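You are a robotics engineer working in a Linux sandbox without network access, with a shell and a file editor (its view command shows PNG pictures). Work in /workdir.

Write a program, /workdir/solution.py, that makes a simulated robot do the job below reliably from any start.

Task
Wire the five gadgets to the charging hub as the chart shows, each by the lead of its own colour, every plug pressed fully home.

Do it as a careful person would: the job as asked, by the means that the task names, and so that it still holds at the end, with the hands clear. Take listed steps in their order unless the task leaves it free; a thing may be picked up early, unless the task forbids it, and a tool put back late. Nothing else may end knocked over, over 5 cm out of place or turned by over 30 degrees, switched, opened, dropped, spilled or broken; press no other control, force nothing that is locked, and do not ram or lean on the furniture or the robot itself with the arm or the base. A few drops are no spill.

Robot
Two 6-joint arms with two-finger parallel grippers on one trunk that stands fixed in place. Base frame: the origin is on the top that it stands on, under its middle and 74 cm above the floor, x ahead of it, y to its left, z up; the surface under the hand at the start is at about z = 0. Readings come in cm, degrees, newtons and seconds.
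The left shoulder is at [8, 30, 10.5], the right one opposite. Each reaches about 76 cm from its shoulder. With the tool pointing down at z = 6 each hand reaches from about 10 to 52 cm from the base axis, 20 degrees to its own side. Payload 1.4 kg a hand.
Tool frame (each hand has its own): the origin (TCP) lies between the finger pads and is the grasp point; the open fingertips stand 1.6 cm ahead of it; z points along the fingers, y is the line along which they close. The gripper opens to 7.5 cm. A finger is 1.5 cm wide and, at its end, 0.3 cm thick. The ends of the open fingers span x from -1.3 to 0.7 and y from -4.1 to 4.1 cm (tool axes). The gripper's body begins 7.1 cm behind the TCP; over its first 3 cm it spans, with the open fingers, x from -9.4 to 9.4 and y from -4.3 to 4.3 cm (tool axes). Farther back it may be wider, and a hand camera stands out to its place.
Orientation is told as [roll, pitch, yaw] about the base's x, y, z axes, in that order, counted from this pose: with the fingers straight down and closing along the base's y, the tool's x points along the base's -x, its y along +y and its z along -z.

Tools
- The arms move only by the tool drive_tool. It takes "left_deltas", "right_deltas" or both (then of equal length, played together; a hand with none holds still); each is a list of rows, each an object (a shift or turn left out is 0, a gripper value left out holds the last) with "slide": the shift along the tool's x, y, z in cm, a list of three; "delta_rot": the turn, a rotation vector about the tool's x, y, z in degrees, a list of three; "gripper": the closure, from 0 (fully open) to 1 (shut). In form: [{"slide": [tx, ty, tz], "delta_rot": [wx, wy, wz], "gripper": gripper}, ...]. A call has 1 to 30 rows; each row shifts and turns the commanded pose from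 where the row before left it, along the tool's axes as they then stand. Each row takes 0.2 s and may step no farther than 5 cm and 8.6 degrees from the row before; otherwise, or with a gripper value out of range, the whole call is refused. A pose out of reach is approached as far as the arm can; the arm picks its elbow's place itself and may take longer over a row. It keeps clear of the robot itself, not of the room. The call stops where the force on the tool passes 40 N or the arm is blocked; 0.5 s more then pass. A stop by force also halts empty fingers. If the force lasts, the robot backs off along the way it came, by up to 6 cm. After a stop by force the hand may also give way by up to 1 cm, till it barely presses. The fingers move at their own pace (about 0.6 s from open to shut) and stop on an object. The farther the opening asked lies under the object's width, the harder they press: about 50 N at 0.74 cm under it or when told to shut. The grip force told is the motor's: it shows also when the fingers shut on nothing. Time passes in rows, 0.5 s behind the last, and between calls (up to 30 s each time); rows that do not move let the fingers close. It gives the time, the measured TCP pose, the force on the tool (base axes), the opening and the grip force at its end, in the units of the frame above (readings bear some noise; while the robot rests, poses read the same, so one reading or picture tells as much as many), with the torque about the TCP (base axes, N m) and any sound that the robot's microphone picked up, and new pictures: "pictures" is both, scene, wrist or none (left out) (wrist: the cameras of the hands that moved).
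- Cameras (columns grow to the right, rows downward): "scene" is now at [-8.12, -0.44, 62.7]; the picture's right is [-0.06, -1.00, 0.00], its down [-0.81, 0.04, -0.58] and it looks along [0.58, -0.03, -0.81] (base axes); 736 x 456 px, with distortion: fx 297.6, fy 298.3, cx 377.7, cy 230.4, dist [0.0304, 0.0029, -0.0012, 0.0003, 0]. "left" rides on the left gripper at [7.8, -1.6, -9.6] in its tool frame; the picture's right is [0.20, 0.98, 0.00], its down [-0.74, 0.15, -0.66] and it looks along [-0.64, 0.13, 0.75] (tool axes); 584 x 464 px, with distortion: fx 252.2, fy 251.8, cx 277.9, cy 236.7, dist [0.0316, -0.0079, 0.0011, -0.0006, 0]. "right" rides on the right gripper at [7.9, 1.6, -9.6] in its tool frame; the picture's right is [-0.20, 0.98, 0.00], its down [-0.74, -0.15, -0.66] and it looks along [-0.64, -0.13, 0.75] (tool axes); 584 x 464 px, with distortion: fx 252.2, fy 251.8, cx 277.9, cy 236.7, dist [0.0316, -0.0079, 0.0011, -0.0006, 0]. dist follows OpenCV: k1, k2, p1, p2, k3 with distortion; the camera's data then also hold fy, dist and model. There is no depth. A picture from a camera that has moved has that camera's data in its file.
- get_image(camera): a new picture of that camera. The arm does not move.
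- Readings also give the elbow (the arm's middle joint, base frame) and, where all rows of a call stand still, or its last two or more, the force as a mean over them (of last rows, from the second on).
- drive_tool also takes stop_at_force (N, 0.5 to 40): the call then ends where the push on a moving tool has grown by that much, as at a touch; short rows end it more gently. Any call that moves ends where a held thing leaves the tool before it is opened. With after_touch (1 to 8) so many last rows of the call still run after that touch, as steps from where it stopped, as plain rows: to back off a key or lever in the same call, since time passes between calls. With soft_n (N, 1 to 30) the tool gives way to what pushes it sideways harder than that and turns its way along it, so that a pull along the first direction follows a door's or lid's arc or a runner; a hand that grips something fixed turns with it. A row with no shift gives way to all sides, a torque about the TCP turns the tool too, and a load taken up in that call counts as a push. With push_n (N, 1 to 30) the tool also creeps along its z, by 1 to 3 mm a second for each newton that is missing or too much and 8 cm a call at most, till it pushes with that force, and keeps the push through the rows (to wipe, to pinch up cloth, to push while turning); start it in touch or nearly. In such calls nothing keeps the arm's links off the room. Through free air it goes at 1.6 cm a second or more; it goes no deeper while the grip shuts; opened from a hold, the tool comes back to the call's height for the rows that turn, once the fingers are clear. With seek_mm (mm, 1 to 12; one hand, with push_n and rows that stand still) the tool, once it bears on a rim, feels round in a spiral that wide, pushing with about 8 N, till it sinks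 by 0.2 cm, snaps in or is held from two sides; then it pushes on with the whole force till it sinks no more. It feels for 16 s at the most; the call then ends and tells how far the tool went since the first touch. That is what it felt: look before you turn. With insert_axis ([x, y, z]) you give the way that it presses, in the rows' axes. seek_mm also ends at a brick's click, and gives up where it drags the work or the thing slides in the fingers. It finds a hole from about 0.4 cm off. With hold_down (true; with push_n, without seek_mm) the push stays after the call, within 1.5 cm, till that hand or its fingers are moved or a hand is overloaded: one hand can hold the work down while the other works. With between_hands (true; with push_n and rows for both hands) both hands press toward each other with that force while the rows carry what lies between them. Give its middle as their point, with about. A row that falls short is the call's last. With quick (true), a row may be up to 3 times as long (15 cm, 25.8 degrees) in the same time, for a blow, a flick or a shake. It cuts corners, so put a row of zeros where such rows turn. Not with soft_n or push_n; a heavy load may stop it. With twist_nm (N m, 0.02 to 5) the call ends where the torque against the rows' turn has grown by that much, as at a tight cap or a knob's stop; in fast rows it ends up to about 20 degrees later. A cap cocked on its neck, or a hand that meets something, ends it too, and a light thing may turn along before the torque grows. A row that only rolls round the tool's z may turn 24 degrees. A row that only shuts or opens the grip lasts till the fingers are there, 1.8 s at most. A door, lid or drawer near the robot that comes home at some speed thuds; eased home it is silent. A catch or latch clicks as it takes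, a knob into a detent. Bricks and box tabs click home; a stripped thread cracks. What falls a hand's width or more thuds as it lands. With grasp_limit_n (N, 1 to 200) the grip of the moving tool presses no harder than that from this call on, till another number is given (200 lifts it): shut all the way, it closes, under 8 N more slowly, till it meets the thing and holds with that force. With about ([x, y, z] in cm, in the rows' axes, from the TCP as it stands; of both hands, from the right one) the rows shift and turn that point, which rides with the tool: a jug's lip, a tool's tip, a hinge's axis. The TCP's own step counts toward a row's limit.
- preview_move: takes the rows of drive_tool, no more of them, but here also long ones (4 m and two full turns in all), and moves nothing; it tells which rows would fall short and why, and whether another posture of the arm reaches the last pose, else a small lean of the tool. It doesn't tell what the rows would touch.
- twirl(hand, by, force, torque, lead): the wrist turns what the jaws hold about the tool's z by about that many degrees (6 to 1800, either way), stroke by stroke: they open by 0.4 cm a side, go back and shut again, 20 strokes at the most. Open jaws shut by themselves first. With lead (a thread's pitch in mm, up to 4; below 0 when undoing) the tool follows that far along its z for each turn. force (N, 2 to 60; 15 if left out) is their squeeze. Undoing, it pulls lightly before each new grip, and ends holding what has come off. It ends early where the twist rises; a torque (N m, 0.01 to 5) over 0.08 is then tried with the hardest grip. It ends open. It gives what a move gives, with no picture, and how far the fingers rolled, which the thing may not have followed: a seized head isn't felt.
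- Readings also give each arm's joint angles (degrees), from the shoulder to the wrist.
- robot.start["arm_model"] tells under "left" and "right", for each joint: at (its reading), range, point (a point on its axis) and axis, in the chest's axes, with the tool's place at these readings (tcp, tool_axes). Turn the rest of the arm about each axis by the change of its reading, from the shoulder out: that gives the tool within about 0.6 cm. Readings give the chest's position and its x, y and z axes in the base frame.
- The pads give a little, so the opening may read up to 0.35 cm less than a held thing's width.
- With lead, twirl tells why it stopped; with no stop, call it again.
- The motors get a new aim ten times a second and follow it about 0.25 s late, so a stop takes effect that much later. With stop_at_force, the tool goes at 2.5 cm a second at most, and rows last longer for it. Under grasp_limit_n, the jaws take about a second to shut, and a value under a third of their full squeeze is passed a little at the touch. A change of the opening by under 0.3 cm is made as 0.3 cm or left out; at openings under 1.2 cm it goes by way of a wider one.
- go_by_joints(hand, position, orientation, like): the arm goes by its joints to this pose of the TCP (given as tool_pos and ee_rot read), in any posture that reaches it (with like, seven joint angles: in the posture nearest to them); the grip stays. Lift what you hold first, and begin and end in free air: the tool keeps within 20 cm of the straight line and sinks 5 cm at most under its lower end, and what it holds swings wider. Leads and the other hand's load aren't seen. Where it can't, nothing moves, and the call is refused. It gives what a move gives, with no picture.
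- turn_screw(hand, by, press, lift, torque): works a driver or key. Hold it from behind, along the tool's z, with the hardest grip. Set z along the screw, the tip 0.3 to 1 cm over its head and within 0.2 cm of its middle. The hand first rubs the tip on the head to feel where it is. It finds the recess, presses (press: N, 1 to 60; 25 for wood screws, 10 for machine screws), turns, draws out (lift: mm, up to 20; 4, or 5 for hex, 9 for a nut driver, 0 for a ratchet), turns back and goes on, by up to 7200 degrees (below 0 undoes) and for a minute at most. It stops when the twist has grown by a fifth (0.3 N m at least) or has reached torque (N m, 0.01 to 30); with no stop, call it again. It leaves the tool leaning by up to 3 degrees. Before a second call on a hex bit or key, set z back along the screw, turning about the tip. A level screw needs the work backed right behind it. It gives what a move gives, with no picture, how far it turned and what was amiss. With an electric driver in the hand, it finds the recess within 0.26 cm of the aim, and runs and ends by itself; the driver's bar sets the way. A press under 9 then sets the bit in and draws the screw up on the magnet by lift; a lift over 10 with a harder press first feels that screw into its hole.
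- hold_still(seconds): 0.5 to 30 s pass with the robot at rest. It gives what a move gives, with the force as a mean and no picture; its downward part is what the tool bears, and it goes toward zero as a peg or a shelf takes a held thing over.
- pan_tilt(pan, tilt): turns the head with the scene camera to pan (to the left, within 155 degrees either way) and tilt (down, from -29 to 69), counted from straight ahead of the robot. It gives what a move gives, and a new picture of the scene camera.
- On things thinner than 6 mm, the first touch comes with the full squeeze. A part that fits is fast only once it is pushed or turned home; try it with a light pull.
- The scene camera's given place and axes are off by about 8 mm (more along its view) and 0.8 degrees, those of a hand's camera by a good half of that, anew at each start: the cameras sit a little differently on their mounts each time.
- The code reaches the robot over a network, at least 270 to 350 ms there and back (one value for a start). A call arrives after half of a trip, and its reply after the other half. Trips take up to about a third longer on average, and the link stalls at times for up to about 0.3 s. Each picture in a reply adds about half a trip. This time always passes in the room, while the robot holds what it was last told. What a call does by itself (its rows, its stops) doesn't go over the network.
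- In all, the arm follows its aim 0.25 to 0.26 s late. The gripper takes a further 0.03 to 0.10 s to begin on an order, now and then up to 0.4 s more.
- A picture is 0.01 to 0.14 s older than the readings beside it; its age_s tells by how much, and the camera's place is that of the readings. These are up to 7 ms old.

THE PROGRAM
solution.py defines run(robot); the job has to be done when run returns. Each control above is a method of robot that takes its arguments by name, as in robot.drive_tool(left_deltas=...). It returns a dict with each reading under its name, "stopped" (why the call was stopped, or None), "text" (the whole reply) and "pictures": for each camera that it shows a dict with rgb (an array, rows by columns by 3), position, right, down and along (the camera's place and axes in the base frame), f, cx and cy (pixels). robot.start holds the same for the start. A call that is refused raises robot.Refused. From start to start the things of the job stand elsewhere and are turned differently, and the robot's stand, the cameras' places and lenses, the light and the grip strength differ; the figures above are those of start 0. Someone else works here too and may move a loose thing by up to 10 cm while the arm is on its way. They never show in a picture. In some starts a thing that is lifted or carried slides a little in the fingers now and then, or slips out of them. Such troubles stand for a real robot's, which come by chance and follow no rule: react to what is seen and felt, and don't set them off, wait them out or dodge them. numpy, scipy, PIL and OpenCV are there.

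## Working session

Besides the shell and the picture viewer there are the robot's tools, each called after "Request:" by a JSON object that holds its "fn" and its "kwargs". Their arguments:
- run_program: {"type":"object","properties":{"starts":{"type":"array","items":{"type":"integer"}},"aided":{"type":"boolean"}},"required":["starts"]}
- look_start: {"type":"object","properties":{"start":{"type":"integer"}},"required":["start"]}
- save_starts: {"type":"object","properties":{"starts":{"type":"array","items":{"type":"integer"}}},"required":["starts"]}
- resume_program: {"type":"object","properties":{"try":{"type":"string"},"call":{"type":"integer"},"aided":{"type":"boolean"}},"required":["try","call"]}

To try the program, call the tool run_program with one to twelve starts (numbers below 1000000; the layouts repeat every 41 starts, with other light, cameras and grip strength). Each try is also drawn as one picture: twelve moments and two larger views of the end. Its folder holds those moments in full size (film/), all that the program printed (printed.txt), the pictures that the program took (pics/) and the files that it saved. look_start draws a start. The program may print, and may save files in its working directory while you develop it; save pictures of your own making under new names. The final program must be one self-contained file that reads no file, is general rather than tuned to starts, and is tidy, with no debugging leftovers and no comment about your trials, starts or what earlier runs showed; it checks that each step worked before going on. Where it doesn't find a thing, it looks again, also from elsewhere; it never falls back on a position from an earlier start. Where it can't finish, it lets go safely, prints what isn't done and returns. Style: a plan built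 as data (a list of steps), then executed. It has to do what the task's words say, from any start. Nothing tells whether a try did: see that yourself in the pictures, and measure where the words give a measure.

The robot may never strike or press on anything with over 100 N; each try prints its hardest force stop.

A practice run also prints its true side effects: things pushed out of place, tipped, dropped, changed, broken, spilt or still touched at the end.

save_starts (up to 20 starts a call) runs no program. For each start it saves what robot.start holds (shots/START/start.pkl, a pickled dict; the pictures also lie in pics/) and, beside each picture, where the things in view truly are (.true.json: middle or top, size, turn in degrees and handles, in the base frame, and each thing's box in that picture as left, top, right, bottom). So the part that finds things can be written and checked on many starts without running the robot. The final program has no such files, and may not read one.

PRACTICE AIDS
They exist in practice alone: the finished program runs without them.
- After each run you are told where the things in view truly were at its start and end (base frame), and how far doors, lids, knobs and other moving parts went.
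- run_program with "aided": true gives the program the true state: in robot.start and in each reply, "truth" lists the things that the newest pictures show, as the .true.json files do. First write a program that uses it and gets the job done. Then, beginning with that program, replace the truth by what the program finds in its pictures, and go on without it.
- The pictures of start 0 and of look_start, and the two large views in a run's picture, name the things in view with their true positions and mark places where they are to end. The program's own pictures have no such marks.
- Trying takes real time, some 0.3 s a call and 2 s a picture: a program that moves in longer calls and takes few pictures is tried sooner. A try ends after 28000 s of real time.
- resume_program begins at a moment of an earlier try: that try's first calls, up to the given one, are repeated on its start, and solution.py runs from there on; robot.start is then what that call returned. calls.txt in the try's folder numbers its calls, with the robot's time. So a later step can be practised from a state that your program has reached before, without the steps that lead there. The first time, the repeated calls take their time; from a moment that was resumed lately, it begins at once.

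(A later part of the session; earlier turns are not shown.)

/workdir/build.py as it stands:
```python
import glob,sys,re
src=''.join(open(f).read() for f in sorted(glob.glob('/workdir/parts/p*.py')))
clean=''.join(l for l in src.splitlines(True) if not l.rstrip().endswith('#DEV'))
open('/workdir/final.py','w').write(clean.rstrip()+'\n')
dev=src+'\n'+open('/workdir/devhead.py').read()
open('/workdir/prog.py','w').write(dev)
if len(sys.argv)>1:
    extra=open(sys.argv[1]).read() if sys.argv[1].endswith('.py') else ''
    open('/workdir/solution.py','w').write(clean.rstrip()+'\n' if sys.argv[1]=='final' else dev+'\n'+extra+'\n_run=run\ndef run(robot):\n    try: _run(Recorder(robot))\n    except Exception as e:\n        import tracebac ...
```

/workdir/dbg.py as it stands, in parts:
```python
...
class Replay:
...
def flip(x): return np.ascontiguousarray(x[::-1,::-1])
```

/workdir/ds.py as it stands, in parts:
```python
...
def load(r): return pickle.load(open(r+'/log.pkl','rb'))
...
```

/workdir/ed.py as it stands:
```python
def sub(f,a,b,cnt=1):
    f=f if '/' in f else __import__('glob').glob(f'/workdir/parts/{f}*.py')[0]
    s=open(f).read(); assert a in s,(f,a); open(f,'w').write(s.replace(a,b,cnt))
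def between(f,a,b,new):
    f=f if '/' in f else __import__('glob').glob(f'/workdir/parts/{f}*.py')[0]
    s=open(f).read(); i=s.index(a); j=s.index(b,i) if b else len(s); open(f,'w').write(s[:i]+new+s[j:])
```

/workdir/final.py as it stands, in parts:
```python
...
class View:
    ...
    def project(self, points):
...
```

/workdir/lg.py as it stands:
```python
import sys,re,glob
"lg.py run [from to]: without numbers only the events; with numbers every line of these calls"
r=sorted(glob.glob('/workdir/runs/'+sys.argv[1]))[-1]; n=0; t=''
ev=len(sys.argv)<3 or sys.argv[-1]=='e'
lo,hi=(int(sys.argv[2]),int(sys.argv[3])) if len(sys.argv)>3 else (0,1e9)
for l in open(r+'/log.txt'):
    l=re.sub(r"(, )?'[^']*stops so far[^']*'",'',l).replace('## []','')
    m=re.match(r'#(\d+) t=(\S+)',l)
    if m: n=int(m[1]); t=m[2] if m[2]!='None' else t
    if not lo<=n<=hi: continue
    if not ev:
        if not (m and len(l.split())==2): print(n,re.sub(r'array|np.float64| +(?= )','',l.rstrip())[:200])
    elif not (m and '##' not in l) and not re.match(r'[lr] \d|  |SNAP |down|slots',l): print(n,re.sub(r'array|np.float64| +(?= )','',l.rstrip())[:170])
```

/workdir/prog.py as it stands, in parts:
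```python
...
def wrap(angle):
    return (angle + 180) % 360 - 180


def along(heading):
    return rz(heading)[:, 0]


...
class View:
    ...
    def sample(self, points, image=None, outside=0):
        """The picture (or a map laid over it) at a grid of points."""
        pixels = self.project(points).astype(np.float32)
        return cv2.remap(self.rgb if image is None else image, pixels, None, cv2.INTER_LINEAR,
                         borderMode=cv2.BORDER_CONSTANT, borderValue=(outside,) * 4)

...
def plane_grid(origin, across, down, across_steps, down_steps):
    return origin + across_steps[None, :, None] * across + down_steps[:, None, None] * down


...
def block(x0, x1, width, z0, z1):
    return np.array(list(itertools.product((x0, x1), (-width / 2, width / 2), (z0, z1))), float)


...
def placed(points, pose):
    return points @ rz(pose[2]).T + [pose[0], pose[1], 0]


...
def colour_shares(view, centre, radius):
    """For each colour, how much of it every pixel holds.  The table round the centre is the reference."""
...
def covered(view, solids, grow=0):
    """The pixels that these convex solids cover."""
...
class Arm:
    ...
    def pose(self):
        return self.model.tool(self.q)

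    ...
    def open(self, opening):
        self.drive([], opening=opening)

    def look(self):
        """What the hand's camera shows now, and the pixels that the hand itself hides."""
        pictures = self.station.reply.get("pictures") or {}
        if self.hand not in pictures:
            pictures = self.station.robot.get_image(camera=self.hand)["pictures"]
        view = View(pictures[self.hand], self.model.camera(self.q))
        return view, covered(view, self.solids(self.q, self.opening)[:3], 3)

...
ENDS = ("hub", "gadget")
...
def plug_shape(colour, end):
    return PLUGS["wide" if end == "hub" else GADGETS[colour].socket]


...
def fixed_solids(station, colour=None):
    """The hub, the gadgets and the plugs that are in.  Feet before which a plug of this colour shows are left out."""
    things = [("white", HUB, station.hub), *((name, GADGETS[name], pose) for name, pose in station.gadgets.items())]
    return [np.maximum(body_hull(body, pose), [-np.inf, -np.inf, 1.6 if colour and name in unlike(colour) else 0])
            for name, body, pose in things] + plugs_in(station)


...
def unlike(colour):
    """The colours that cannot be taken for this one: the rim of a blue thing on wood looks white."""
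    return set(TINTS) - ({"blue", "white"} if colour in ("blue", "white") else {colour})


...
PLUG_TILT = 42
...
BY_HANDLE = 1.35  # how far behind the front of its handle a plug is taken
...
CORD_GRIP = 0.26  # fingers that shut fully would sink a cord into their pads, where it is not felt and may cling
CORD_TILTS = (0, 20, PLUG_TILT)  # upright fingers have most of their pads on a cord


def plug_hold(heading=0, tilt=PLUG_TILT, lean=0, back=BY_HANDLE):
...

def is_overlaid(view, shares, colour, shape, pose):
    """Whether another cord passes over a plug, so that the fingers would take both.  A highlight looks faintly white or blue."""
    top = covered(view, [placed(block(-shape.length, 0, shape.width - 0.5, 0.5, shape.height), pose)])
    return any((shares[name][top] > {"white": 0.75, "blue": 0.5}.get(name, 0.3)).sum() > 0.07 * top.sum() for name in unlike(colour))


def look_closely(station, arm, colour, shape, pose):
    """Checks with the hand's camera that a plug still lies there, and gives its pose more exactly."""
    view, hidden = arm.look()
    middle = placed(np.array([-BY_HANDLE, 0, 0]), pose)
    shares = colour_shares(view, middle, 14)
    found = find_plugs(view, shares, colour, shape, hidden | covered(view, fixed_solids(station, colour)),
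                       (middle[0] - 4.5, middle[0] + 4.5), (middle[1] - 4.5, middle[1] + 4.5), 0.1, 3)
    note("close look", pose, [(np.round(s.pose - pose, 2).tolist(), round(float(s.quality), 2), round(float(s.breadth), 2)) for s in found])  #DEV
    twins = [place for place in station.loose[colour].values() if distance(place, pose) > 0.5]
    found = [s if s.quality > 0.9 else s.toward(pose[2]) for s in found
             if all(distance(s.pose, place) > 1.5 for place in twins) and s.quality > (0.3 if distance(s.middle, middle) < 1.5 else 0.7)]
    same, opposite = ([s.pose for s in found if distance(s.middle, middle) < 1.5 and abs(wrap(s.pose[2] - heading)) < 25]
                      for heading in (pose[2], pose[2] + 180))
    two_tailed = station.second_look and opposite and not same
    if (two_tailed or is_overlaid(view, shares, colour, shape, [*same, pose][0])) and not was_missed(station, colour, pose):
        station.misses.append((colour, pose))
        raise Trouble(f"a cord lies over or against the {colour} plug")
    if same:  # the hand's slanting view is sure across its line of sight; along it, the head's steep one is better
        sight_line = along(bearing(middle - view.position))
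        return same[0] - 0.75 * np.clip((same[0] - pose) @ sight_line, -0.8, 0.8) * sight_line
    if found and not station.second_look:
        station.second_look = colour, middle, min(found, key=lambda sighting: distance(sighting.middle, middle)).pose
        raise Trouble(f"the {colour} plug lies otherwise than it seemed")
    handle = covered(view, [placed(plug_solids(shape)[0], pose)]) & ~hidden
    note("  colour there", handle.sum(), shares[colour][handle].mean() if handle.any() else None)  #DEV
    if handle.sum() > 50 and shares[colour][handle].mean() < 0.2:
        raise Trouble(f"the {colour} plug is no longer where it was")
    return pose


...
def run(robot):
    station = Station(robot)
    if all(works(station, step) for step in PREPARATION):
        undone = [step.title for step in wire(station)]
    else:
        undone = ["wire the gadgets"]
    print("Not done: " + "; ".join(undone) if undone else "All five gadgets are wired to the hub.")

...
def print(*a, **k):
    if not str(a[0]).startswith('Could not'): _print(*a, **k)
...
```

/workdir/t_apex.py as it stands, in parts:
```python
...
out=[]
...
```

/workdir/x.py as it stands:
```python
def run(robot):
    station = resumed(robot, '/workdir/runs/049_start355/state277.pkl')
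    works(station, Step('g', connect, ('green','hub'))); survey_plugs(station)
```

```bash
cd /workdir && cat parts/p5_motion.py; sed -n 100,200p parts/p3_things.py
```

```text
# ---------------------------------------------------------------- moving the arms

PARKED = np.array([0, -35, 70, 28, 0, 0.0])  # reared up, out of the head camera's way
READY = np.array([0, -20, 85, 70, 0, 0.0])
OPENING = 7.5
FRICTION = np.array([0.42, 0.6, 0.7, 0.62, 0.55, 0.52])  # the lead that a joint needs to move at all
LINK_RADII = (4.0, 4.8, 3.6, 4.0)
# The hand as balls (x, y, z, radius) in the tool's axes; a finger's y counts outward from its pad.
FINGER = np.array([(0.7, 0.1, 1.6, 0), (-1.3, 0.1, 1.6, 0), (-2.2, 0.4, -0.5, 0), (-3.6, 0.6, -2.6, 0), (-6, 0.8, -4.8, 0),
                   (0.7, 0, -1.5, 0), (0.7, 1.6, -1.7, 0), (0.7, 3.2, -5, 0), (-3, 3, -6, 0)])
PALM = np.array([(x, y, z, 0) for x in (-9.4, -6, -2.7, 0.6) for y in (-4.3, -1.5, 1.5, 4.3) for z in (-7.1, -10)]
                + [(-4.4, 0, -12, 3.3), (-4.4, 0, -15.5, 3.3), (3.5, 0, -12, 1.2)])
BALL = np.array([v / np.linalg.norm(v) for v in itertools.product((-1, 0, 1), repeat=3) if any(v)])
TRUNK = (0, 0, 0, 4.5, 4.5, 70)
ARM_BASES = [(x, 30 * side, 0, *size) for side in (1, -1) for x, *size in ((7, 6, 6, 15.5), (6, 5.3, 11.5, 6))]


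@dataclass(frozen=True)
class Room:
    """What a moving arm has to keep clear of."""
    boxes: tuple  # (x, y, heading, half depth, half width, height), standing on the table
    wall: float
    floor: float = 0.0
    load: tuple = ()  # balls in the tool's axes for what the hand holds

    @staticmethod
    def gaps(balls, boxes):
        boxes = np.array(boxes, float)
        offset = balls[:, None, :2] - boxes[:, :2]
        cosine, sine = np.cos(np.radians(boxes[:, 2])), np.sin(np.radians(boxes[:, 2]))
        beyond = np.stack([abs(offset[..., 0] * cosine + offset[..., 1] * sine) - boxes[:, 3],
                           abs(offset[..., 1] * cosine - offset[..., 0] * sine) - boxes[:, 4],
                           balls[:, None, 2] - boxes[:, 5]])
        return np.linalg.norm(np.maximum(beyond, 0), axis=0) + np.minimum(beyond.max(0), 0) - balls[:, 3:]

    def clearance(self, arm, q, opening):
        corners, axes = arm.model.links(q)
        hand = np.vstack([(FINGER + [0, opening / 2, 0, 0]) * [1, side, 1, 1] for side in (1, -1)]
                         + [PALM, [*arm.model.mount[0], 1.8], *self.load])
        hand[:, :3] = corners[-1] + (hand[:, :3] + TCP_FROM_WRIST) @ axes.T
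        links = np.vstack([np.c_[np.linspace(a, b, count), np.full(count, radius)]
                           for a, b, radius, count in zip(corners, corners[1:], LINK_RADII, (6, 2, 7, 3))])
        outward = np.cross(corners[-1] - corners[-2], along(q[0] + 90)) / WRIST
        balls = np.vstack([hand, links[3:], [*corners[-1] + 5.3 * outward, 3.8]])  # the last is the wrist's motor
        own_arm = np.linalg.norm(hand[:, None, :3] - links[:5, :3], axis=2) - hand[:, 3:] - links[:5, 3]
        body = min(self.gaps(balls, [TRUNK]).min(), self.gaps(hand, ARM_BASES).min(), own_arm.min()) - arm.shyness
        return min(self.gaps(balls, self.boxes).min(), body,
                   (self.wall - balls[:, 1] - balls[:, 3]).min(), (balls[:, 2] - balls[:, 3]).min() - self.floor)


def box_round(body, pose, grow=0.0):
    return (*pose, body.depth / 2 + grow, body.width / 2 + grow, body.height + grow)


def backed_off(pose, by):
    """The tool's pose so far back from a grip.  A flat hand goes level: rising, it would catch under a lid."""
    position, axes = pose
    return position - by * (along(bearing(axes[:, 2])) if tilt_of(axes) > 60 else axes[:, 2]), axes


def joint_line(start, goal, step=3.0):
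    count = int(abs(goal - start).max() / step) + 1
    return [start + (goal - start) * k / count for k in range(1, count + 1)]


class Arm:
    """One arm.  Its soft joints trail the command, so it is told a learned lead beyond each goal."""

    def __init__(self, station, hand):
        self.station, self.hand = station, hand
        self.model = ArmModel(hand, station.reply)
        self.told = self.q
        self.lead = {1: FRICTION.copy(), -1: -FRICTION}
        self.parked = False
        self.trail = []  # the joint commands since it was last parked, the latest first
        self.shyness = 0.0  # a further gap to the robot's body, which grows whenever the robot balks at a move
        self.rest_height = 0.0  # the height of the TCP at which what it holds stands on the table

    @property
    def q(self):
        return read_joints(self.station.reply, self.hand)

    @property
    def pose(self):
        return self.model.tool(self.q)

    @property
    def opening(self):
        return self.station.reply[self.hand + "_width"]

    @property
    def squeezes(self):
        return self.station.reply[self.hand + "_gripper_force"] > 1.5
  #DEV
    @property  #DEV
    def force(self):  #DEV
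        return np.array(self.station.reply[self.hand + "_wrist_force"])  #DEV

    @property
    def middle_lead(self):
        return (self.lead[1] + self.lead[-1]) / 2

    def solids(self, q, opening):
        """Convex solids that cover the arm in a picture."""
        corners, axes = self.model.links(q)
        tcp = corners[-1] + axes @ TCP_FROM_WRIST
        hand = [(FINGER[:, :3] + [0, opening / 2, 0]) * [1, side, 1] for side in (1, -1)] + [block(-9.4, 0.9, 9.4, -10, -5.6)]
        return [tcp + part @ axes.T for part in hand] + [
            np.vstack([a + radius * BALL, b + radius * BALL])
            for a, b, radius in zip([corners[0] * [1, 1, 0], *corners], [*corners, tcp - 13 * axes[:, 2]], (5.5, 5.3, 6, 5, 5, 4))]

    def row(self, start, goal):
        """The row that leads from one joint command to another, and its size in cm."""
        (position, axes), (new_position, new_axes) = forward(self.hand, start), forward(self.hand, goal)
        slide, twist = axes.T @ (new_position - position), turn_vector(axes.T @ new_axes)
        return {"slide": slide.tolist(), "delta_rot": twist.tolist()}, max(np.linalg.norm(slide), np.linalg.norm(twist) / 1.72)

    def rows_through(self, commands, step):
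        """Rows of at most this step (or, for 0, one a command) through these joint commands, and the command after each."""
        fine = [self.told]
        for command in commands:
            single = not step and self.row(fine[-1], command)[1] < 4.95
            fine += [command] if single else joint_line(fine[-1], command, 0.3 * min(step, 3) or 2.5)
        rows, last = [], fine[0]
        for q, ahead in zip(fine[1:], [*fine[2:], None]):
            if ahead is None or self.row(last, ahead)[1] > step:
                rows.append((self.row(last, q)[0], q))
                last = q
        return rows

    def drive(self, commands, step=4.5, opening=None, still=0, look=False, **options):
        """Plays joint commands."""
        rows = self.rows_through(commands, step)
        rows += [({}, rows[-1][1] if rows else self.told)] * max(still + look, not rows)
        if opening is not None:
            rows[0] = {**rows[0][0], "gripper": float(np.clip(1 - opening / OPENING, 0, 1))}, rows[0][1]
        while rows:
            batch, rows = rows[:30], rows[30:]
            reply = self.station.call("drive_tool", **{self.hand + "_deltas": [row for row, _ in batch]},
                                      pictures="wrist" if look and not rows else "none", **options)
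            self.told = batch[-1][1]
            note(self.hand[0], len(batch), np.round(self.pose[0], 2), np.round(self.told - self.q, 1), self.force, self.opening)  #DEV
            if reply["stopped"] or "as far as the arm can" in reply["text"]:
                for arm in self.station.arms:
                    arm.told = arm.q
                self.shyness += 0.8 * ("meet the robot's body" in reply["text"] and self.shyness < 2)
                raise Trouble(f"the {self.hand} arm stopped: {reply['stopped'] or 'it fell short'}")
            self.trail[:0] = [command for _, command in batch[::-1]]

    def shut(self, opening=0.0):
        """Closes the fingers.  The readings afterwards tell what they hold, even if the touch was lost for a moment."""
        with contextlib.suppress(Trouble):
            self.drive([], opening=opening)
        self.rest_height = self.pose[0][2]

    def open(self, opening):
        self.drive([], opening=opening)

    def look(self):
        """What the hand's camera shows now, and the pixels that the hand itself hides."""
        pictures = self.station.reply.get("pictures") or {}
        if self.hand not in pictures:
            pictures = self.station.robot.get_image(camera=self.hand)["pictures"]
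        view = View(pictures[self.hand], self.model.camera(self.q))
        return view, covered(view, self.solids(self.q, self.opening)[:3], 3)

    def follow(self, path, push=None, **options):
        """Goes along a path of joint readings, with the lead that each joint's way of moving needs.

        The push is a force that the tool is to exert meanwhile, and the point of the tool where it acts.
        """
        commands, last, way = [], self.q, np.zeros(6)
        for q in path:
            way = np.where(abs(q - last) > 0.06, np.sign(q - last), way)
            last = np.where(abs(q - last) > 0.06, q, last)
            commands.append(q + self.lead[1] * (1 + way) / 2 + self.lead[-1] * (1 - way) / 2
                            + (self.model.lead_for_force(q, *push) if push else 0))
        self.drive(commands, **options)
        if not push:
            surprise = np.clip(path[-1] - self.q, -0.6, 0.6)
            for sign in (1, -1):
                self.lead[sign] = np.clip(self.lead[sign] + surprise * np.where(way == sign, 0.7, 0.3), -2.5, 2.5)

    def exerted(self, direction, point):
        """The force along a direction that the joints' lag behind their command stands for."""
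        unit = self.model.lead_for_force(self.q, direction, point)
        return (self.told - self.q - self.middle_lead) @ unit / (unit @ unit)

    def straight(self, goal, start=None, step=1.0):
        """The joint path of a straight move to a pose, or None if it leaves the arm's reach."""
        start = start or self.pose
        twist = turn_vector(start[1].T @ goal[1])
        count = int(max(np.linalg.norm(goal[0] - start[0]), np.linalg.norm(twist) / 3) / step) + 1
        path = [self.model.joints(start[0] + (goal[0] - start[0]) * k / count, start[1] @ turn(twist * k / count))
                for k in range(1, count + 1)]
        path = [q for k, q in enumerate(path, 1) if q is not None or 2 < k or k == count]  # it may begin at a joint's limit
        return None if any(q is None for q in path) else path

    def move(self, position, axes=None, **options):
        path = self.straight((position, self.pose[1] if axes is None else axes))
        if path is None:
            raise Trouble(f"the {self.hand} arm cannot reach that far")
        self.follow(path, **options)

    def settle(self, position, axes, within=0.08, **options):
        """Moves to a pose and corrects what the friction leaves."""
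        for _ in range(3):
            self.move(position, axes, **options)
            if np.linalg.norm(self.pose[0] - position) < within:
                break

    def is_clear(self, path, room, margin, opening=None):
        opening = self.opening if opening is None else opening
        return path is not None and all(room.clearance(self, q, opening) > margin for q in path[::-1])

    def route(self, start, goal, room, opening):
        """A joint path that keeps clear of the room: direct, by way of raised poses, or by a detour."""
        at_ends = min(room.clearance(self, q, opening) - 0.2 for q in (start, goal))

        def raised(q):
            position, axes = self.model.tool(q)
            lifts = [self.model.joints(position + rise * UP, axes) for rise in (14, 8, 4)]
            return [[]] + [[lift] for lift in lifts if lift is not None][:1] + [[np.r_[q[0], READY[1:]]]]

        detours = np.random.default_rng(0).uniform([-70, -35, 60, 30, -30, -60], [70, 20, 120, 80, 30, 60], (60, 1, 6))
        ways = [[start, *stops, goal] for stops in (*(a + b for a in raised(start) for b in raised(goal)), *detours)]
        for margin, stops in itertools.product((1.5, 0.4), ways):
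            path = [q for a, b in zip(stops, stops[1:]) for q in joint_line(a, b)]
            if self.is_clear(path, room, min(margin, at_ends), opening):
                return path
        raise Trouble(f"the {self.hand} arm has no free way")

    def level_route(self, start, goal, room, opening, rises):
        """A path of straight moves that keeps what the hand holds level and low, or None."""
        ends = [self.model.joints(*pose) for pose in (start, goal)]
        if any(q is None for q in ends):
            return None
        margin = min(0.6, *(room.clearance(self, q, opening) - 0.15 for q in ends))
        asides = [np.array([x, y, 0.0]) for x, y in ((0, 0), (-4, 0), (-9, 0), (-15, 0), (7, 0), (0, 7), (0, -7))]
        ways = [[start, (start[0] + a + rise * UP, start[1]), (goal[0] + b + rise * UP, goal[1]), goal]
                for rise in rises for a in asides for b in asides[:4]]
        for stops in sorted(ways, key=lambda way: sum(np.linalg.norm(b[0] - a[0]) for a, b in zip(way, way[1:]))):
            legs = [self.straight(b, a) for a, b in zip(stops, stops[1:])]
            if all(self.is_clear(leg, room, margin, opening) for leg in legs):
                return sum(legs, [])
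        return None

    def reaches(self, poses, room, margin, opening):
        joints = [self.model.joints(*pose) for pose in poses]
        return all(q is not None for q in joints) and self.is_clear(joints, room, margin, opening)

    def travel(self, goal, room, opening=None, **options):
        """Goes to these joint readings through free air."""
        if goal is None:
            raise Trouble(f"the {self.hand} arm cannot reach that far")
        self.station.other(self).park(room)
        if self.parked:
            self.parked = False
            self.drive([READY])
        self.follow(self.route(self.q, goal, room, max(self.opening, opening or 0)), opening=opening, **options)

    def let_go(self, room):
        position, axes = self.pose
        if self.squeezes:
            with contextlib.suppress(Trouble):
                self.move(position * [1, 1, 0] + self.rest_height * UP, axes, step=1.0)
        self.open(min(self.opening + 1.6, OPENING))
        position, axes = self.pose
        margin = min(0, room.clearance(self, self.q, self.opening)) - 0.1
        up, back = [7 * UP], [backed_off(self.pose, 7)[0] - position, -9 * axes[:, 2]]
        for shift in (back + up if tilt_of(axes) > 48 else up + back) + [2 * UP - 6 * along(0)]:
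            path = self.straight((position + shift, axes))
            if self.is_clear(path, room, margin):
                with contextlib.suppress(Trouble):
                    return self.follow(path, step=2.0)

    def fold(self):
        """Goes from near READY to PARKED.  The move by joints leaves the command exactly known again."""
        position, axes = forward(self.hand, READY)
        orientation = Rotation.from_matrix(axes @ DOWN).as_euler("xyz", degrees=True)
        self.station.call("go_by_joints", hand=self.hand, position=position.tolist(), orientation=orientation.tolist())
        self.told = READY
        self.drive([PARKED])
        self.parked, self.trail = True, []

    def way_home(self, room):
        """A joint path to READY.  Out of a tight corner it first leads back the way the arm came."""
        back = [self.q, *self.trail]
        for count in range(0, len(back), 10):
            with contextlib.suppress(Trouble):
                return back[1:count] + self.route(back[count], READY, room, self.opening)
        raise Trouble(f"the {self.hand} arm has no free way home")

    def park(self, room):
        if not self.parked:
            self.drive(self.way_home(room))
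            self.fold()

def tint_share(relative, tint):
    """How much of a tint there is in these pixels; both are given as multiples of the ground's colour."""
    light = relative.mean(-1)
    chroma = (relative - light[..., None]) / (light[..., None] + 0.03)
    direction = np.array(tint, np.float32) / np.float32(np.mean(tint)) - 1
    size = np.linalg.norm(direction)
    toward = chroma @ (direction / size)
    aside = np.sqrt(np.maximum((chroma ** 2).sum(-1) - toward ** 2, 0))
    return ramp(toward - 1.7 * np.maximum(aside - 0.04, 0), 0, size) * ramp(light, 0.12, 0.25)


def shares_against(relative):
    light = relative.mean(2)
    shares = {colour: tint_share(relative, tint) for colour, tint in TINTS.items()}
    strong = np.max([shares[colour] for colour in TINTS if colour != "white"], 0)
    shares["grey"] = shares["white"] * (1 - ramp(shares["blue"], 0.5, 0.75))
    shares["white"] = shares["grey"] * ramp(relative[..., 0], 0.45, 0.75)
    shares["bright white"] = shares["grey"] * ramp(relative[..., 0], 0.85, 1.05)
    brown = np.maximum(relative[..., 0] - relative[..., 2], 0) / (light + 0.03)
    shares["dark"] = (1 - ramp(light + brown, 0.5, 0.65)) * (1 - ramp(strong, 0.4, 0.7))
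    return {name: share.astype(np.float32) for name, share in shares.items()}


def full_red(rgb, redness):
    """Pixels with the red restored that bright light has clipped: it is taken to be at least this multiple of the green."""
    rgb = rgb.astype(np.float32)
    rgb[..., 0] += ramp(rgb[..., 0], 240, 250) * np.maximum(redness * rgb[..., 1] - rgb[..., 0], 0)
    return rgb


def colour_shares(view, centre, radius):
    """For each colour, how much of it every pixel holds.  The table round the centre is the reference."""
    steps = np.linspace(-radius, radius, 70)
    grid = plane_grid(np.array([centre[0], centre[1], 0]), along(0), along(90), steps, steps)
    table = view.sample(grid)[view.shows(grid, 2)].astype(np.float32)
    table = table[(abs(table[:, 1:] - table[:, :1] * WOOD) < table[:, :1] * [0.12, 0.17]).all(1) & (table[:, 0] > 55)]
    if len(table) < 20:
        raise Trouble("the table is not in the picture")
    unclipped = table[table[:, 0] <= max(235, np.percentile(table[:, 0], 15))]
    redness = np.median(unclipped[:, 0] / unclipped[:, 1])
    relative = full_red(view.rgb, redness) / np.median(full_red(table, redness), axis=0)
    smooth = cv2.blur(relative, (3, 3))
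    bare = (np.ptp(smooth, axis=2) < 0.16 * smooth.mean(2)) & (smooth.mean(2) > 0.45)
    bare = cv2.erode(bare.astype(np.float32), np.ones((5, 5)))
    nearby = (cv2.GaussianBlur(relative * bare[..., None], (0, 0), 14) + 0.05) / (
        cv2.GaussianBlur(bare, (0, 0), 14)[..., None] + 0.05)
    shares = shares_against(relative / nearby)
    blurred = shares_against(cv2.GaussianBlur(relative / nearby, (0, 0), 0.8))
    return shares | {colour + " cord": cv2.morphologyEx(np.minimum(blurred[colour] / level, 1), cv2.MORPH_CLOSE, np.ones((3, 3)))
                     for colour, level in CORD_LEVELS.items()}


def evidence(shares, colour):
    """+1 where a pixel has the colour, -1 where it shows bare table, 0 where something else may hide it."""
    other = np.max([shares[name] for name in (*TINTS, "dark") if name != colour], 0)
    own = ramp(shares[colour], 0.3, 0.7) if colour in ("white", "blue") else ramp(shares[colour], 0.2, 0.55)
    return own - (1 - own) * (1 - ramp(other, 0.35, 0.7))


def colourless_patches(shares):
    """The pixels in or next to a broad patch of white, grey or black."""
    colourless = cv2.blur(np.maximum(shares["grey"], shares["dark"]), (3, 3)) > 0.25
    return cv2.dilate(cv2.erode(colourless.astype(np.uint8), np.ones((9, 9))), np.ones((17, 17))) > 0


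def covered(view, solids, grow=0):
    """The pixels that these convex solids cover."""
    mask = np.zeros(view.rgb.shape[:2], np.uint8)
    for solid in solids:
        pixels = view.project(solid)
        pixels = pixels[pixels[:, 0] > -999]
        if len(pixels) > 2:
            cv2.fillConvexPoly(mask, cv2.convexHull(np.round(pixels).astype(np.int32)), 1)
    return cv2.dilate(mask, np.ones((2 * grow + 1,) * 2, np.uint8)) > 0


class Outline:
    """Sums a map over the outline of a convex solid, smoothly in the solid's place."""

    STEPS = (np.arange(24) + 0.5) / 24

    def __init__(self, view, values):
        self.view = view
        self.rows = np.cumsum(values, 1, dtype=np.float32) - values / 2
        self.rows[[0, -1]] = 0

    def total(self, solid):
        corners = cv2.convexHull(self.view.project(solid).astype(np.float32))[:, 0]
        edges = np.roll(corners, -1, 0) - corners
        points = (corners[:, None] + edges[:, None] * self.STEPS[:, None]).astype(np.float32)
        sums = cv2.remap(self.rows, points, None, cv2.INTER_LINEAR, borderMode=cv2.BORDER_REPLICATE)
        return float(sums.mean(1) @ edges[:, 1])


def best_fit(score, start, steps, rounds=120):
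    start = np.array(start, float)
    result = minimize(lambda x: -score(x), start, method="Nelder-Mead",
                      options={"initial_simplex": np.vstack([start, start + np.diag(steps)]), "maxfev": rounds})
    return result.x, -result.fun
```

```bash
cd /workdir && cat dbg.py; ls runs | sed 's/_start.*//' | uniq -c | tail -30; du -sh runs; df -h . | tail -1
```

```text
from prog import *; from ds import *; from mont import mont
import glob,os
np.set_printoptions(precision=2,suppress=True,linewidth=200)
class Replay:
    "station at a given call of a recorded run"
    def __init__(s,run):
        s.run=sorted(glob.glob('/workdir/runs/'+run))[-1]; s.C=calls(s.run)
        s.snaps=sorted(int(re.findall(r'state(\d+)',f)[0]) for f in glob.glob(s.run+'/state*.pkl'))
        first=[int(m[1]) for l in open(s.run+'/log.txt') if (m:=re.match(r'#(\d+) ',l))][0]; s.off=first-1
    def reply(s,n):
        r={}
        for c in s.C[:n-s.off+1]: r.update(c[2]); r['pictures']=c[2].get('pictures')
        return r
    def at(s,n):
        class R: start=s.reply(n); Refused=Exception
        k=max(x for x in s.snaps if x<=n); return resumed(R,f'{s.run}/state{k}.pkl')
    def pics(s): return [(i+s.off,c) for i,x in enumerate(s.C) for c in (x[2].get('pictures') or {}) if i]
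    def img(s,n):
        (c,p),=s.C[n-s.off][2]['pictures'].items(); im=p['rgb'][...,::-1]
        return np.ascontiguousarray(im if c=='scene' else im[::-1,::-1])
    def look(s,n):
        st=s.at(n); (c,p),=st.reply['pictures'].items()
        if c=='scene': return st,None,View(p,st.head.camera(p)),None
        arm=st.arms[c=='right']; return (st,arm,*arm.look())
def gray(x): return np.dstack([np.clip(x*255,0,255).astype(np.uint8)]*3)
def flip(x): return np.ascontiguousarray(x[::-1,::-1])
      1 027
     12 028
      1 029
     12 030
      1 031
     12 032
      1 033
      1 034
      1 035
      1 036
      1 037
      1 038
      1 039
      1 040
     11 041
      1 042
      1 043
      1 044
      1 045
      1 046
      1 047
      1 048
     12 049
      1 050
      1 051
      1 052
      1 053
     12 054
     12 055
     12 056
17G	runs
/dev/vda        252G   19G   64G  23% /
```

```bash
cd /workdir && cat > t_scoop.py <<'E'
from dbg import *
import prog,pickle,sys,subprocess
prog.note=lambda *a:None
def one(r):
    R=Replay(r); out=[]
    ev=subprocess.run(['python3','lg.py',r],capture_output=True,text=True).stdout.split('\n')
    pics=R.pics(); cur=None
    for i,l in enumerate(ev):
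        w=l.split()
        if len(w)>3 and w[1] in('TAKE','RELAY'): cur=(w[1],w[2],w[3])
        if ' close look ' in l and cur:
            n=int(w[0]); pose=np.array(re.findall(r'\[(.*?)\]',l)[0].split(),float)
            m=re.search(r'\[\(\[(.*?)\]',l); 
            cands=[np.array(x.split(','),float) for x in re.findall(r'\(\[(.*?)\]',l)]
            cands=[c for c in cands if np.hypot(*c[:2])<1.5 and abs(wrap(c[2]))<25]
            seen=pose+(cands[0] if cands else 0)
            st,arm,view,hidden=R.look(n)
            nx=next(((k,c) for k,c in pics if k>n),None)
            d=dict(run=r,n=n,kind=cur,pose=pose,seen=seen,view=view,hidden=hidden,plugged=list(st.plugged),fixed=fixed_solids(st,cur[1]),ev=ev[i+1:i+5])
            if nx and nx[1]!='scene' and cur[0]=='TAKE':
                st2,arm2,v2,h2=R.look(nx[0]); d.update(m=nx[0],v2=v2,h2=h2,pose2=arm2.pose,w2=arm2.opening)
            out.append(d); cur=None
    return out
if __name__=='__main__':
    from multiprocessing import Pool
    runs=[os.path.basename(r) for b in sys.argv[1:] for r in sorted(glob.glob(f'runs/{b}_*'))]
    with Pool(2) as p: D=sum(p.map(one,runs,1),[])
    pickle.dump(D,open('scoop.pkl','wb')); print(len(D))
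E
python3 build.py; time python3 t_scoop.py 049 054 055 056
```

```text
558
real	0m10.777s
user	0m8.116s
sys	0m5.260s
```

```bash
cd /workdir && cat > t_scoop2.py <<'E'
from dbg import *
import prog,pickle
prog.note=lambda *a:None
D=pickle.load(open('scoop.pkl','rb'))
def feat(d):
    kind,c,e=d['kind']; shape=plug_shape(c,e); view=d['view']; seen=d['seen']
    mid=placed(np.array([-BY_HANDLE,0,0]),seen)
    sh=colour_shares(view,mid,14); mask=~(d['hidden']|covered(view,d['fixed']))
    ys=np.arange(-2.5,2.51,0.1)
    grid=plane_grid(placed(np.array([-BY_HANDLE,0,0.25]),seen),along(seen[2]+90),along(seen[2]),ys,np.linspace(-1.0,0.4,8))
    best=(9,None)
    for name in unlike(c):
        m=view.sample(grid,sh[name]*mask)>{"white":0.75,"blue":0.5}.get(name,0.4)
        m=cv2.erode(m.astype(np.uint8),np.ones((2,2)))>0
        if m.any():
            g=abs(ys[m.any(0)]).min()-shape.width/2
            if g<best[0]: best=(round(g,2),name)
    near=(0,None)
    if 'v2' in d:
        v2=d['v2']; p,a=d['pose2']
        try:
            sh2=colour_shares(v2,p*[1,1,0]-[5,0,0],14)
            zone=covered(v2,[p+block(0.6,2.0,2.6,0.6,1.8)@a.T])
            near=max((int((sh2[name][zone]>{"white":0.75,"blue":0.5}.get(name,0.4)).sum()),name) for name in unlike(c))
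        except Trouble: pass
    return best,near
from multiprocessing import Pool
with Pool(2) as p: F=p.map(feat,D,8)
pickle.dump(F,open('scoopF.pkl','wb'))
for i,(d,(b,n)) in enumerate(zip(D,F)):
    if b[0]<1.0: print(i,d['run'][:3],d['run'][9:],d['n'],*d['kind'],b,[(b[1],e) in d['plugged'] for e in ENDS],n,d.get('w2'),'|',' '.join(x.split(' ',1)[-1][:32] for x in d['ev'][:2]))
E
time python3 t_scoop2.py | sed 's/np.float64//g'
```

```text
7 049 330 393 TAKE yellow gadget ((-0.0), 'white') [False, False] (0, 'white') 1.12 | width 1.12 1.2 face [-0.05 -0.06 0.08] 0.66 [-5
40 049 334 309 RELAY yellow gadget ((0.3), 'green') [True, True] (0, None) None | width 0.26 1.2 TROUBLE the fingers have not clo
62 049 345 639 TAKE blue gadget ((0.4), 'red') [True, True] (67, 'red') 1.32 | width 1.32 1.4 face [-0.09 0.28 0.11] 0.69 [-6.
83 049 355 513 TAKE yellow hub ((-0.9), 'green') [False, True] (164, 'red') 1.68 | width 1.68 1.8 face [-0.17 0.17 0.03] 0.45 [-5.
106 049 358 326 TAKE yellow gadget ((0.9), 'green') [True, True] (0, None) None | width 1.72 1.2 TROUBLE this is the yellow plug 
157 054 377 180 RELAY white hub ((0.7), 'green') [False, False] (0, None) None | width 1.72 1.8 TAKE white hub [ 34.78 3.31 121.
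160 054 377 260 TAKE green hub ((0.5), 'yellow') [False, False] (214, 'white') 1.72 | width 1.72 1.8 face [-0.04 0.09 -0.03] 0.73 [-5
217 054 387 213 TAKE green gadget ((0.9), 'yellow') [False, False] (105, 'white') 1.29 | width 1.29 1.4 face [ 0.53 -0.28 0.02] 0.69 [-5
234 054 393 435 TAKE white hub ((-0.7), 'yellow') [True, True] (0, 'yellow') 1.72 | width 1.73 1.8 face [-0.06 0.15 0.09] 0.79 [-5.
242 054 396 202 TAKE green hub ((0.6), 'yellow') [False, False] (238, 'white') 1.7 | width 1.7 1.8 face [-0.11 0.03 0.17] 0.71 [-5.
252 054 400 132 TAKE green gadget ((0.5), 'white') [True, True] (0, None) None | TROUBLE a cord lies over or agai STEP plug the green lead into th
257 054 400 245 TAKE blue hub ((0.8), 'red') [False, False] (206, 'red') 1.74 | width 1.71 1.8 face [ 0.04 -0.05 0.17] 0.74 [-5
323 055 382 387 TAKE white hub ((0.3), 'yellow') [True, True] (209, 'yellow') 1.68 | width 1.7 1.8 face [-0.3 0.14 0.09] 0.7 [-5.77
345 055 388 329 TAKE yellow gadget ((0.2), 'white') [True, True] (0, None) None | TROUBLE the yellow plug lies oth STEP plug the yellow lead into t
356 055 391 188 TAKE blue hub ((0.3), 'red') [False, False] (253, 'red') 1.76 | width 1.71 1.8 face [-0.07 -0.13 0. ] 0.78 [-5.
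390 055 397 230 TAKE white hub ((0.4), 'yellow') [False, False] (58, 'green') 1.67 | width 1.67 1.8 face [ 0.03 0.01 -0.08] 0.66 [-5
399 055 401 143 TAKE green gadget ((0.4), 'yellow') [False, False] (268, 'yellow') 1.33 | width 1.33 1.4 face [ 0.33 -0.04 -0.22] 0.39 [-
400 055 401 159 TAKE green gadget ((0.7), 'yellow') [False, False] (90, 'white') 1.3 | width 1.31 1.4 face [ 0.26 -0.13 -0.25] 0.76 [-
425 056 411 261 TAKE white hub ((0.6), 'green') [True, True] (586, 'green') 1.7 | width 1.7 1.8 face [ 0.18 -0.04 0.02] 0.61 [-5
438 056 413 356 TAKE white hub ((0.8), 'green') [True, True] (0, 'yellow') 1.66 | width 1.66 1.8 face [-0.21 0.03 0.15] 0.79 [-5.
449 056 417 368 TAKE yellow hub ((0.6), 'green') [True, True] (327, 'white') 1.7 | width 1.71 1.8 face [-0.16 0.06 0.21] 0.66 [-5.
458 056 423 361 TAKE white gadget ((0.2), 'yellow') [True, True] (379, 'yellow') 1.66 | #367 t=945.5 ## ['stopped in row width 1.32 1.4
461 056 423 424 TAKE yellow hub ((-0.1), 'green') [True, True] (175, 'blue') 1.7 | width 1.72 1.8 face [-0.15 0.01 0.08] 0.53 [-5.
490 056 431 203 TAKE white hub ((0.6), 'green') [True, True] (0, 'yellow') 1.66 | width 1.66 1.8 face [-0.03 0.13 0.08] 0.74 [-5.
519 056 437 337 TAKE red hub ((0.4), 'blue') [False, False] (244, 'white') 1.68 | width 1.68 1.8 face [-0.1 -0.18 0.01] 0.74 [-5.
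real	1m39.711s
user	3m7.598s
sys	0m7.089s
```

```bash
cd /workdir && cat mont.py && cat > t_scoop3.py <<'E'
from dbg import *
import pickle,sys
D=pickle.load(open('scoop.pkl','rb')); F=pickle.load(open('scoopF.pkl','rb'))
ims=[]
for i in map(int,sys.argv[1:]):
    d=D[i]; v=d['view']; u=v.project(placed(np.array([-1.35,0,0.3]),d['seen'])).astype(int)
    def crop(rgb,u,h): return cv2.resize(flip(cv2.getRectSubPix(rgb,(2*h,2*h),(float(u[0]),float(u[1])))[...,::-1]),(200,200))
    a=crop(v.rgb,u,60); 
    if 'v2' in d:
        p,ax=d['pose2']; b=crop(d['v2'].rgb,d['v2'].project(p+ax@[1.5,0,1.2]),100)
    else: b=a*0
    im=np.hstack([a,b]); cv2.putText(im,f"{i} {d['kind'][1]} {F[i][0][0]} {F[i][0][1]}",(3,14),0,0.5,(0,0,0),2); ims.append(im)
while len(ims)%4: ims.append(ims[0]*0)
cv2.imwrite('v/a.png',np.vstack([np.hstack(ims[k:k+4]) for k in range(0,len(ims),4)]))
E
python3 t_scoop3.py 7 62 83 160 234 242 323 356 390 399 425 449 458 461 490 519 400 257 40 345 && echo ok
```

```text
import sys, cv2, numpy as np
def mont(files, out, cols=2, scale=1.0, crop=None):
    ims=[]
    for f in files:
        im=cv2.imread(f) if isinstance(f,str) else f
        if crop: im=im[crop[1]:crop[3],crop[0]:crop[2]]
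        if scale!=1: im=cv2.resize(im,None,fx=scale,fy=scale,interpolation=cv2.INTER_CUBIC if scale>1 else cv2.INTER_AREA)
        ims.append(im)
    h=max(i.shape[0] for i in ims); w=max(i.shape[1] for i in ims)
    rows=(len(ims)+cols-1)//cols
    M=np.zeros((rows*h,cols*w,3),np.uint8)
    for k,i in enumerate(ims):
        M[k//cols*h:k//cols*h+i.shape[0],k%cols*w:k%cols*w+i.shape[1]]=i
    cv2.imwrite(out,M)
ok
```

View /workdir/v/a.png

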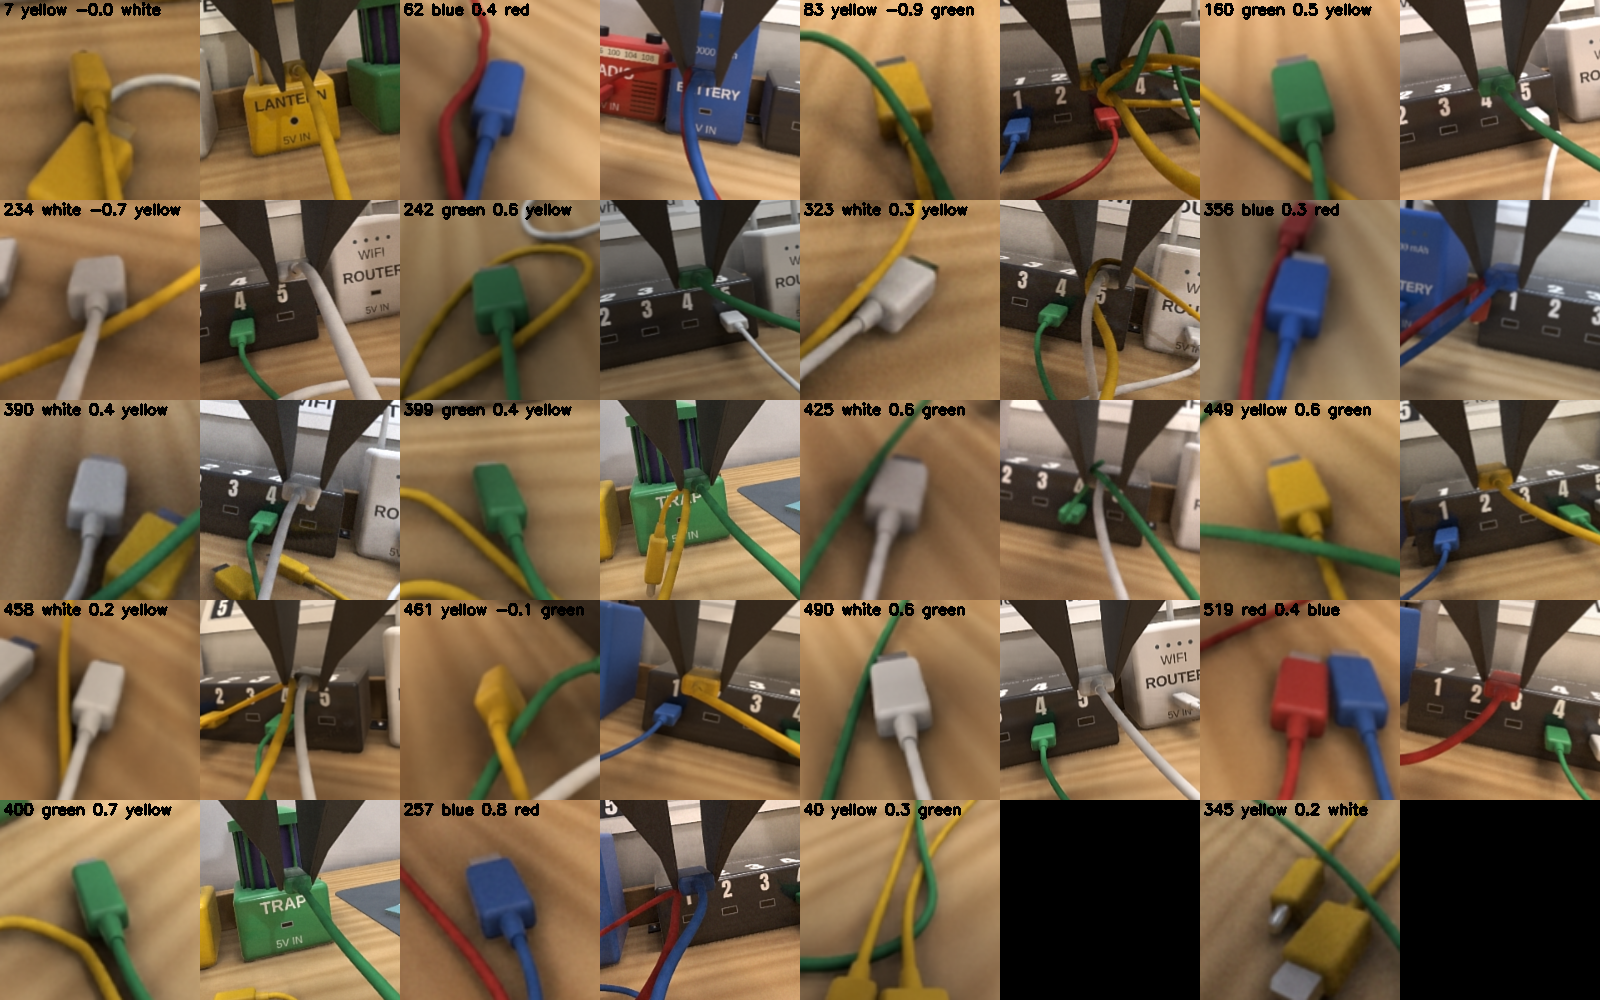

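```bash
cd /workdir && grep -n "def block" -A6 parts/p3_things.py parts/p1_kin.py; cat > e.py <<'E'
from ed import *
between('p8a','def is_overlaid(','def look_closely(','''def is_entangled(view, shares, colour, shape, pose):
    """Whether another cord passes over a plug or close beside it, so that the fingers would take both."""
    top = covered(view, [placed(block(-shape.length, 0, shape.width - 0.5, 0.5, shape.height), pose)])
    between_fingers = plane_grid(placed(np.array([-BY_HANDLE, 0, 0.25]), pose), along(pose[2] + 90), along(pose[2]),
                                 np.arange(-shape.width / 2 - 0.8, shape.width / 2 + 0.85, 0.1), np.linspace(-1.0, 0.4, 8))
    others = [(shares[name], HIGHLIGHTS.get(name, 0.35)) for name in unlike(colour)]
    return any((share[top] > level).mean() > 0.07 or (view.sample(between_fingers, share) > level).sum() > 2 for share, level in others)


''')
sub('p8a','is_overlaid(view','is_entangled(view')
sub('p8a','''CORD_TILTS = (0, 20, PLUG_TILT)  # upright fingers have most of their pads on a cord
''','''CORD_TILTS = (0, 20, PLUG_TILT)  # upright fingers have most of their pads on a cord
HIGHLIGHTS = {"white": 0.75, "blue": 0.5}  # a highlight on a plug seems to hold up to so much of these colours
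''')
E
python3 e.py && python3 build.py && cat > t_scoop4.py <<'E'
from dbg import *
import prog,pickle
prog.note=lambda *a:None
D=pickle.load(open('scoop.pkl','rb')); F=pickle.load(open('scoopF.pkl','rb'))
def feat(d):
    kind,c,e=d['kind']; shape=plug_shape(c,e); view=d['view']; pose=d['seen']
    sh=colour_shares(view,placed(np.array([-BY_HANDLE,0,0]),pose),14)
    g=plane_grid(placed(np.array([-BY_HANDLE, 0, 0.25]), pose), along(pose[2] + 90), along(pose[2]),np.arange(-shape.width / 2 - 0.8, shape.width / 2 + 0.85, 0.1), np.linspace(-1.0, 0.4, 8))
    return is_entangled(view,sh,c,shape,pose),max((int((view.sample(g,sh[n])>HIGHLIGHTS.get(n,0.35)).sum()),n) for n in unlike(c))
from multiprocessing import Pool
with Pool(2) as p: G=p.map(feat,D,8)
for i,(d,g) in enumerate(zip(D,G)):
    if g[0] or g[1][0] or F[i][0][0]<1: print(i,d['run'],d['n'],*d['kind'],g,float(F[i][0][0]),'SCOOP' if i in(62,83,323,356,399,425,458,257) else '')
E
python3 t_scoop4.py
```

```text
parts/p3_things.py:4:def block(x0, x1, width, z0, z1):
parts/p3_things.py-5-    return np.array(list(itertools.product((x0, x1), (-width / 2, width / 2), (z0, z1))), float)
parts/p3_things.py-6-
parts/p3_things.py-7-
parts/p3_things.py-8-def drum(radius, z0, z1):
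parts/p3_things.py-9-    return np.array([radius * along(a) + z * UP for a in range(0, 360, 30) for z in (z0, z1)])
parts/p3_things.py-10-
7 049_start330 393 TAKE yellow gadget (True, (21, 'white')) -0.0 
40 049_start334 309 RELAY yellow gadget (True, (32, 'green')) 0.3 
62 049_start345 639 TAKE blue gadget (True, (35, 'red')) 0.4 SCOOP
83 049_start355 513 TAKE yellow hub (True, (24, 'green')) -0.9 SCOOP
105 049_start358 309 RELAY yellow gadget (False, (1, 'white')) 1.0 
106 049_start358 326 TAKE yellow gadget (True, (2, 'green')) 0.9 
157 054_start377 180 RELAY white hub (True, (6, 'green')) 0.7 
160 054_start377 260 TAKE green hub (True, (12, 'yellow')) 0.5 
217 054_start387 213 TAKE green gadget (True, (3, 'yellow')) 0.9 
234 054_start393 435 TAKE white hub (True, (51, 'yellow')) -0.7 
242 054_start396 202 TAKE green hub (True, (10, 'yellow')) 0.6 
252 054_start400 132 TAKE green gadget (True, (18, 'white')) 0.5 
257 054_start400 245 TAKE blue hub (True, (4, 'red')) 0.8 SCOOP
289 055_start370 245 TAKE green gadget (True, (3, 'yellow')) 9.0 
290 055_start370 266 TAKE green hub (True, (3, 'yellow')) 9.0 
323 055_start382 387 TAKE white hub (True, (43, 'yellow')) 0.3 SCOOP
345 055_start388 329 TAKE yellow gadget (True, (18, 'white')) 0.2 
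356 055_start391 188 TAKE blue hub (True, (18, 'red')) 0.3 SCOOP
390 055_start397 230 TAKE white hub (True, (17, 'yellow')) 0.4 
399 055_start401 143 TAKE green gadget (True, (19, 'yellow')) 0.4 SCOOP
400 055_start401 159 TAKE green gadget (True, (4, 'yellow')) 0.7 
425 056_start411 261 TAKE white hub (True, (34, 'green')) 0.6 SCOOP
438 056_start413 356 TAKE white hub (True, (13, 'green')) 0.8 
449 056_start417 368 TAKE yellow hub (True, (5, 'green')) 0.6 
458 056_start423 361 TAKE white gadget (True, (46, 'yellow')) 0.2 SCOOP
461 056_start423 424 TAKE yellow hub (True, (41, 'green')) -0.1 
490 056_start431 203 TAKE white hub (True, (23, 'green')) 0.6 
519 056_start437 337 TAKE red hub (True, (34, 'blue')) 0.4 
540 056_start447 227 TAKE green gadget (False, (2, 'yellow')) 9.0 /workdir/prog.py:1902: RuntimeWarning: Mean of empty slice.
  return any((share[top] > level).mean() > 0.07 or (view.sample(between_fingers, share) > level).sum() > 2 for share, level in others)
numpy/_core/_methods.py:144: RuntimeWarning: invalid value encountered in scalar divide
  ret = ret.dtype.type(ret / rcount)
```

```bash
cd /workdir && cat > e.py <<'E'
from ed import *
sub('p8a','''    return any((share[top] > level).mean() > 0.07 or (view.sample(between_fingers, share) > level).sum() > 2 for share, level in others)
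''','''    return any((share[top] > level).sum() > 0.07 * top.sum() or (view.sample(between_fingers, share) > level).sum() > 3
               for share, level in others)
''')
E
python3 e.py && python3 build.py dev && cat res.sh && ./res.sh 056_start423 358 "works(st, Step('white', connect, ('white','gadget'))); works(st, Step('white', connect, ('white','hub'))); survey_plugs(st)" && tail -12 solution.py
```

```text
#!/bin/bash
# res.sh run call [code]: solution.py that goes on from a saved state
cat > /workdir/x.py <<EOT
def run(robot):
    station = resumed(robot, '/workdir/runs/$1/state$2.pkl')
    ${3:-survey_plugs(station); print(wire(station))}
EOT
cd /workdir && python3 build.py x.py && python3 -c "import prog"
    Station.__init__(st, R); st.robot = robot; st.reply = s0
    return restore(st, path)

def run(robot):
    station = resumed(robot, '/workdir/runs/056_start423/state358.pkl')
    works(st, Step('white', connect, ('white','gadget'))); works(st, Step('white', connect, ('white','hub'))); survey_plugs(st)

_run=run
def run(robot):
    try: _run(Recorder(robot))
    except Exception as e:
        import traceback; note(traceback.format_exc()); print("CRASH", repr(e)[:150])
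```

```bash
cd /workdir && ./res.sh 056_start423 358 "st=station; works(st, Step('white', connect, ('white','gadget'))); works(st, Step('white', connect, ('white','hub'))); survey_plugs(st)"
```

```text
(no output)
```

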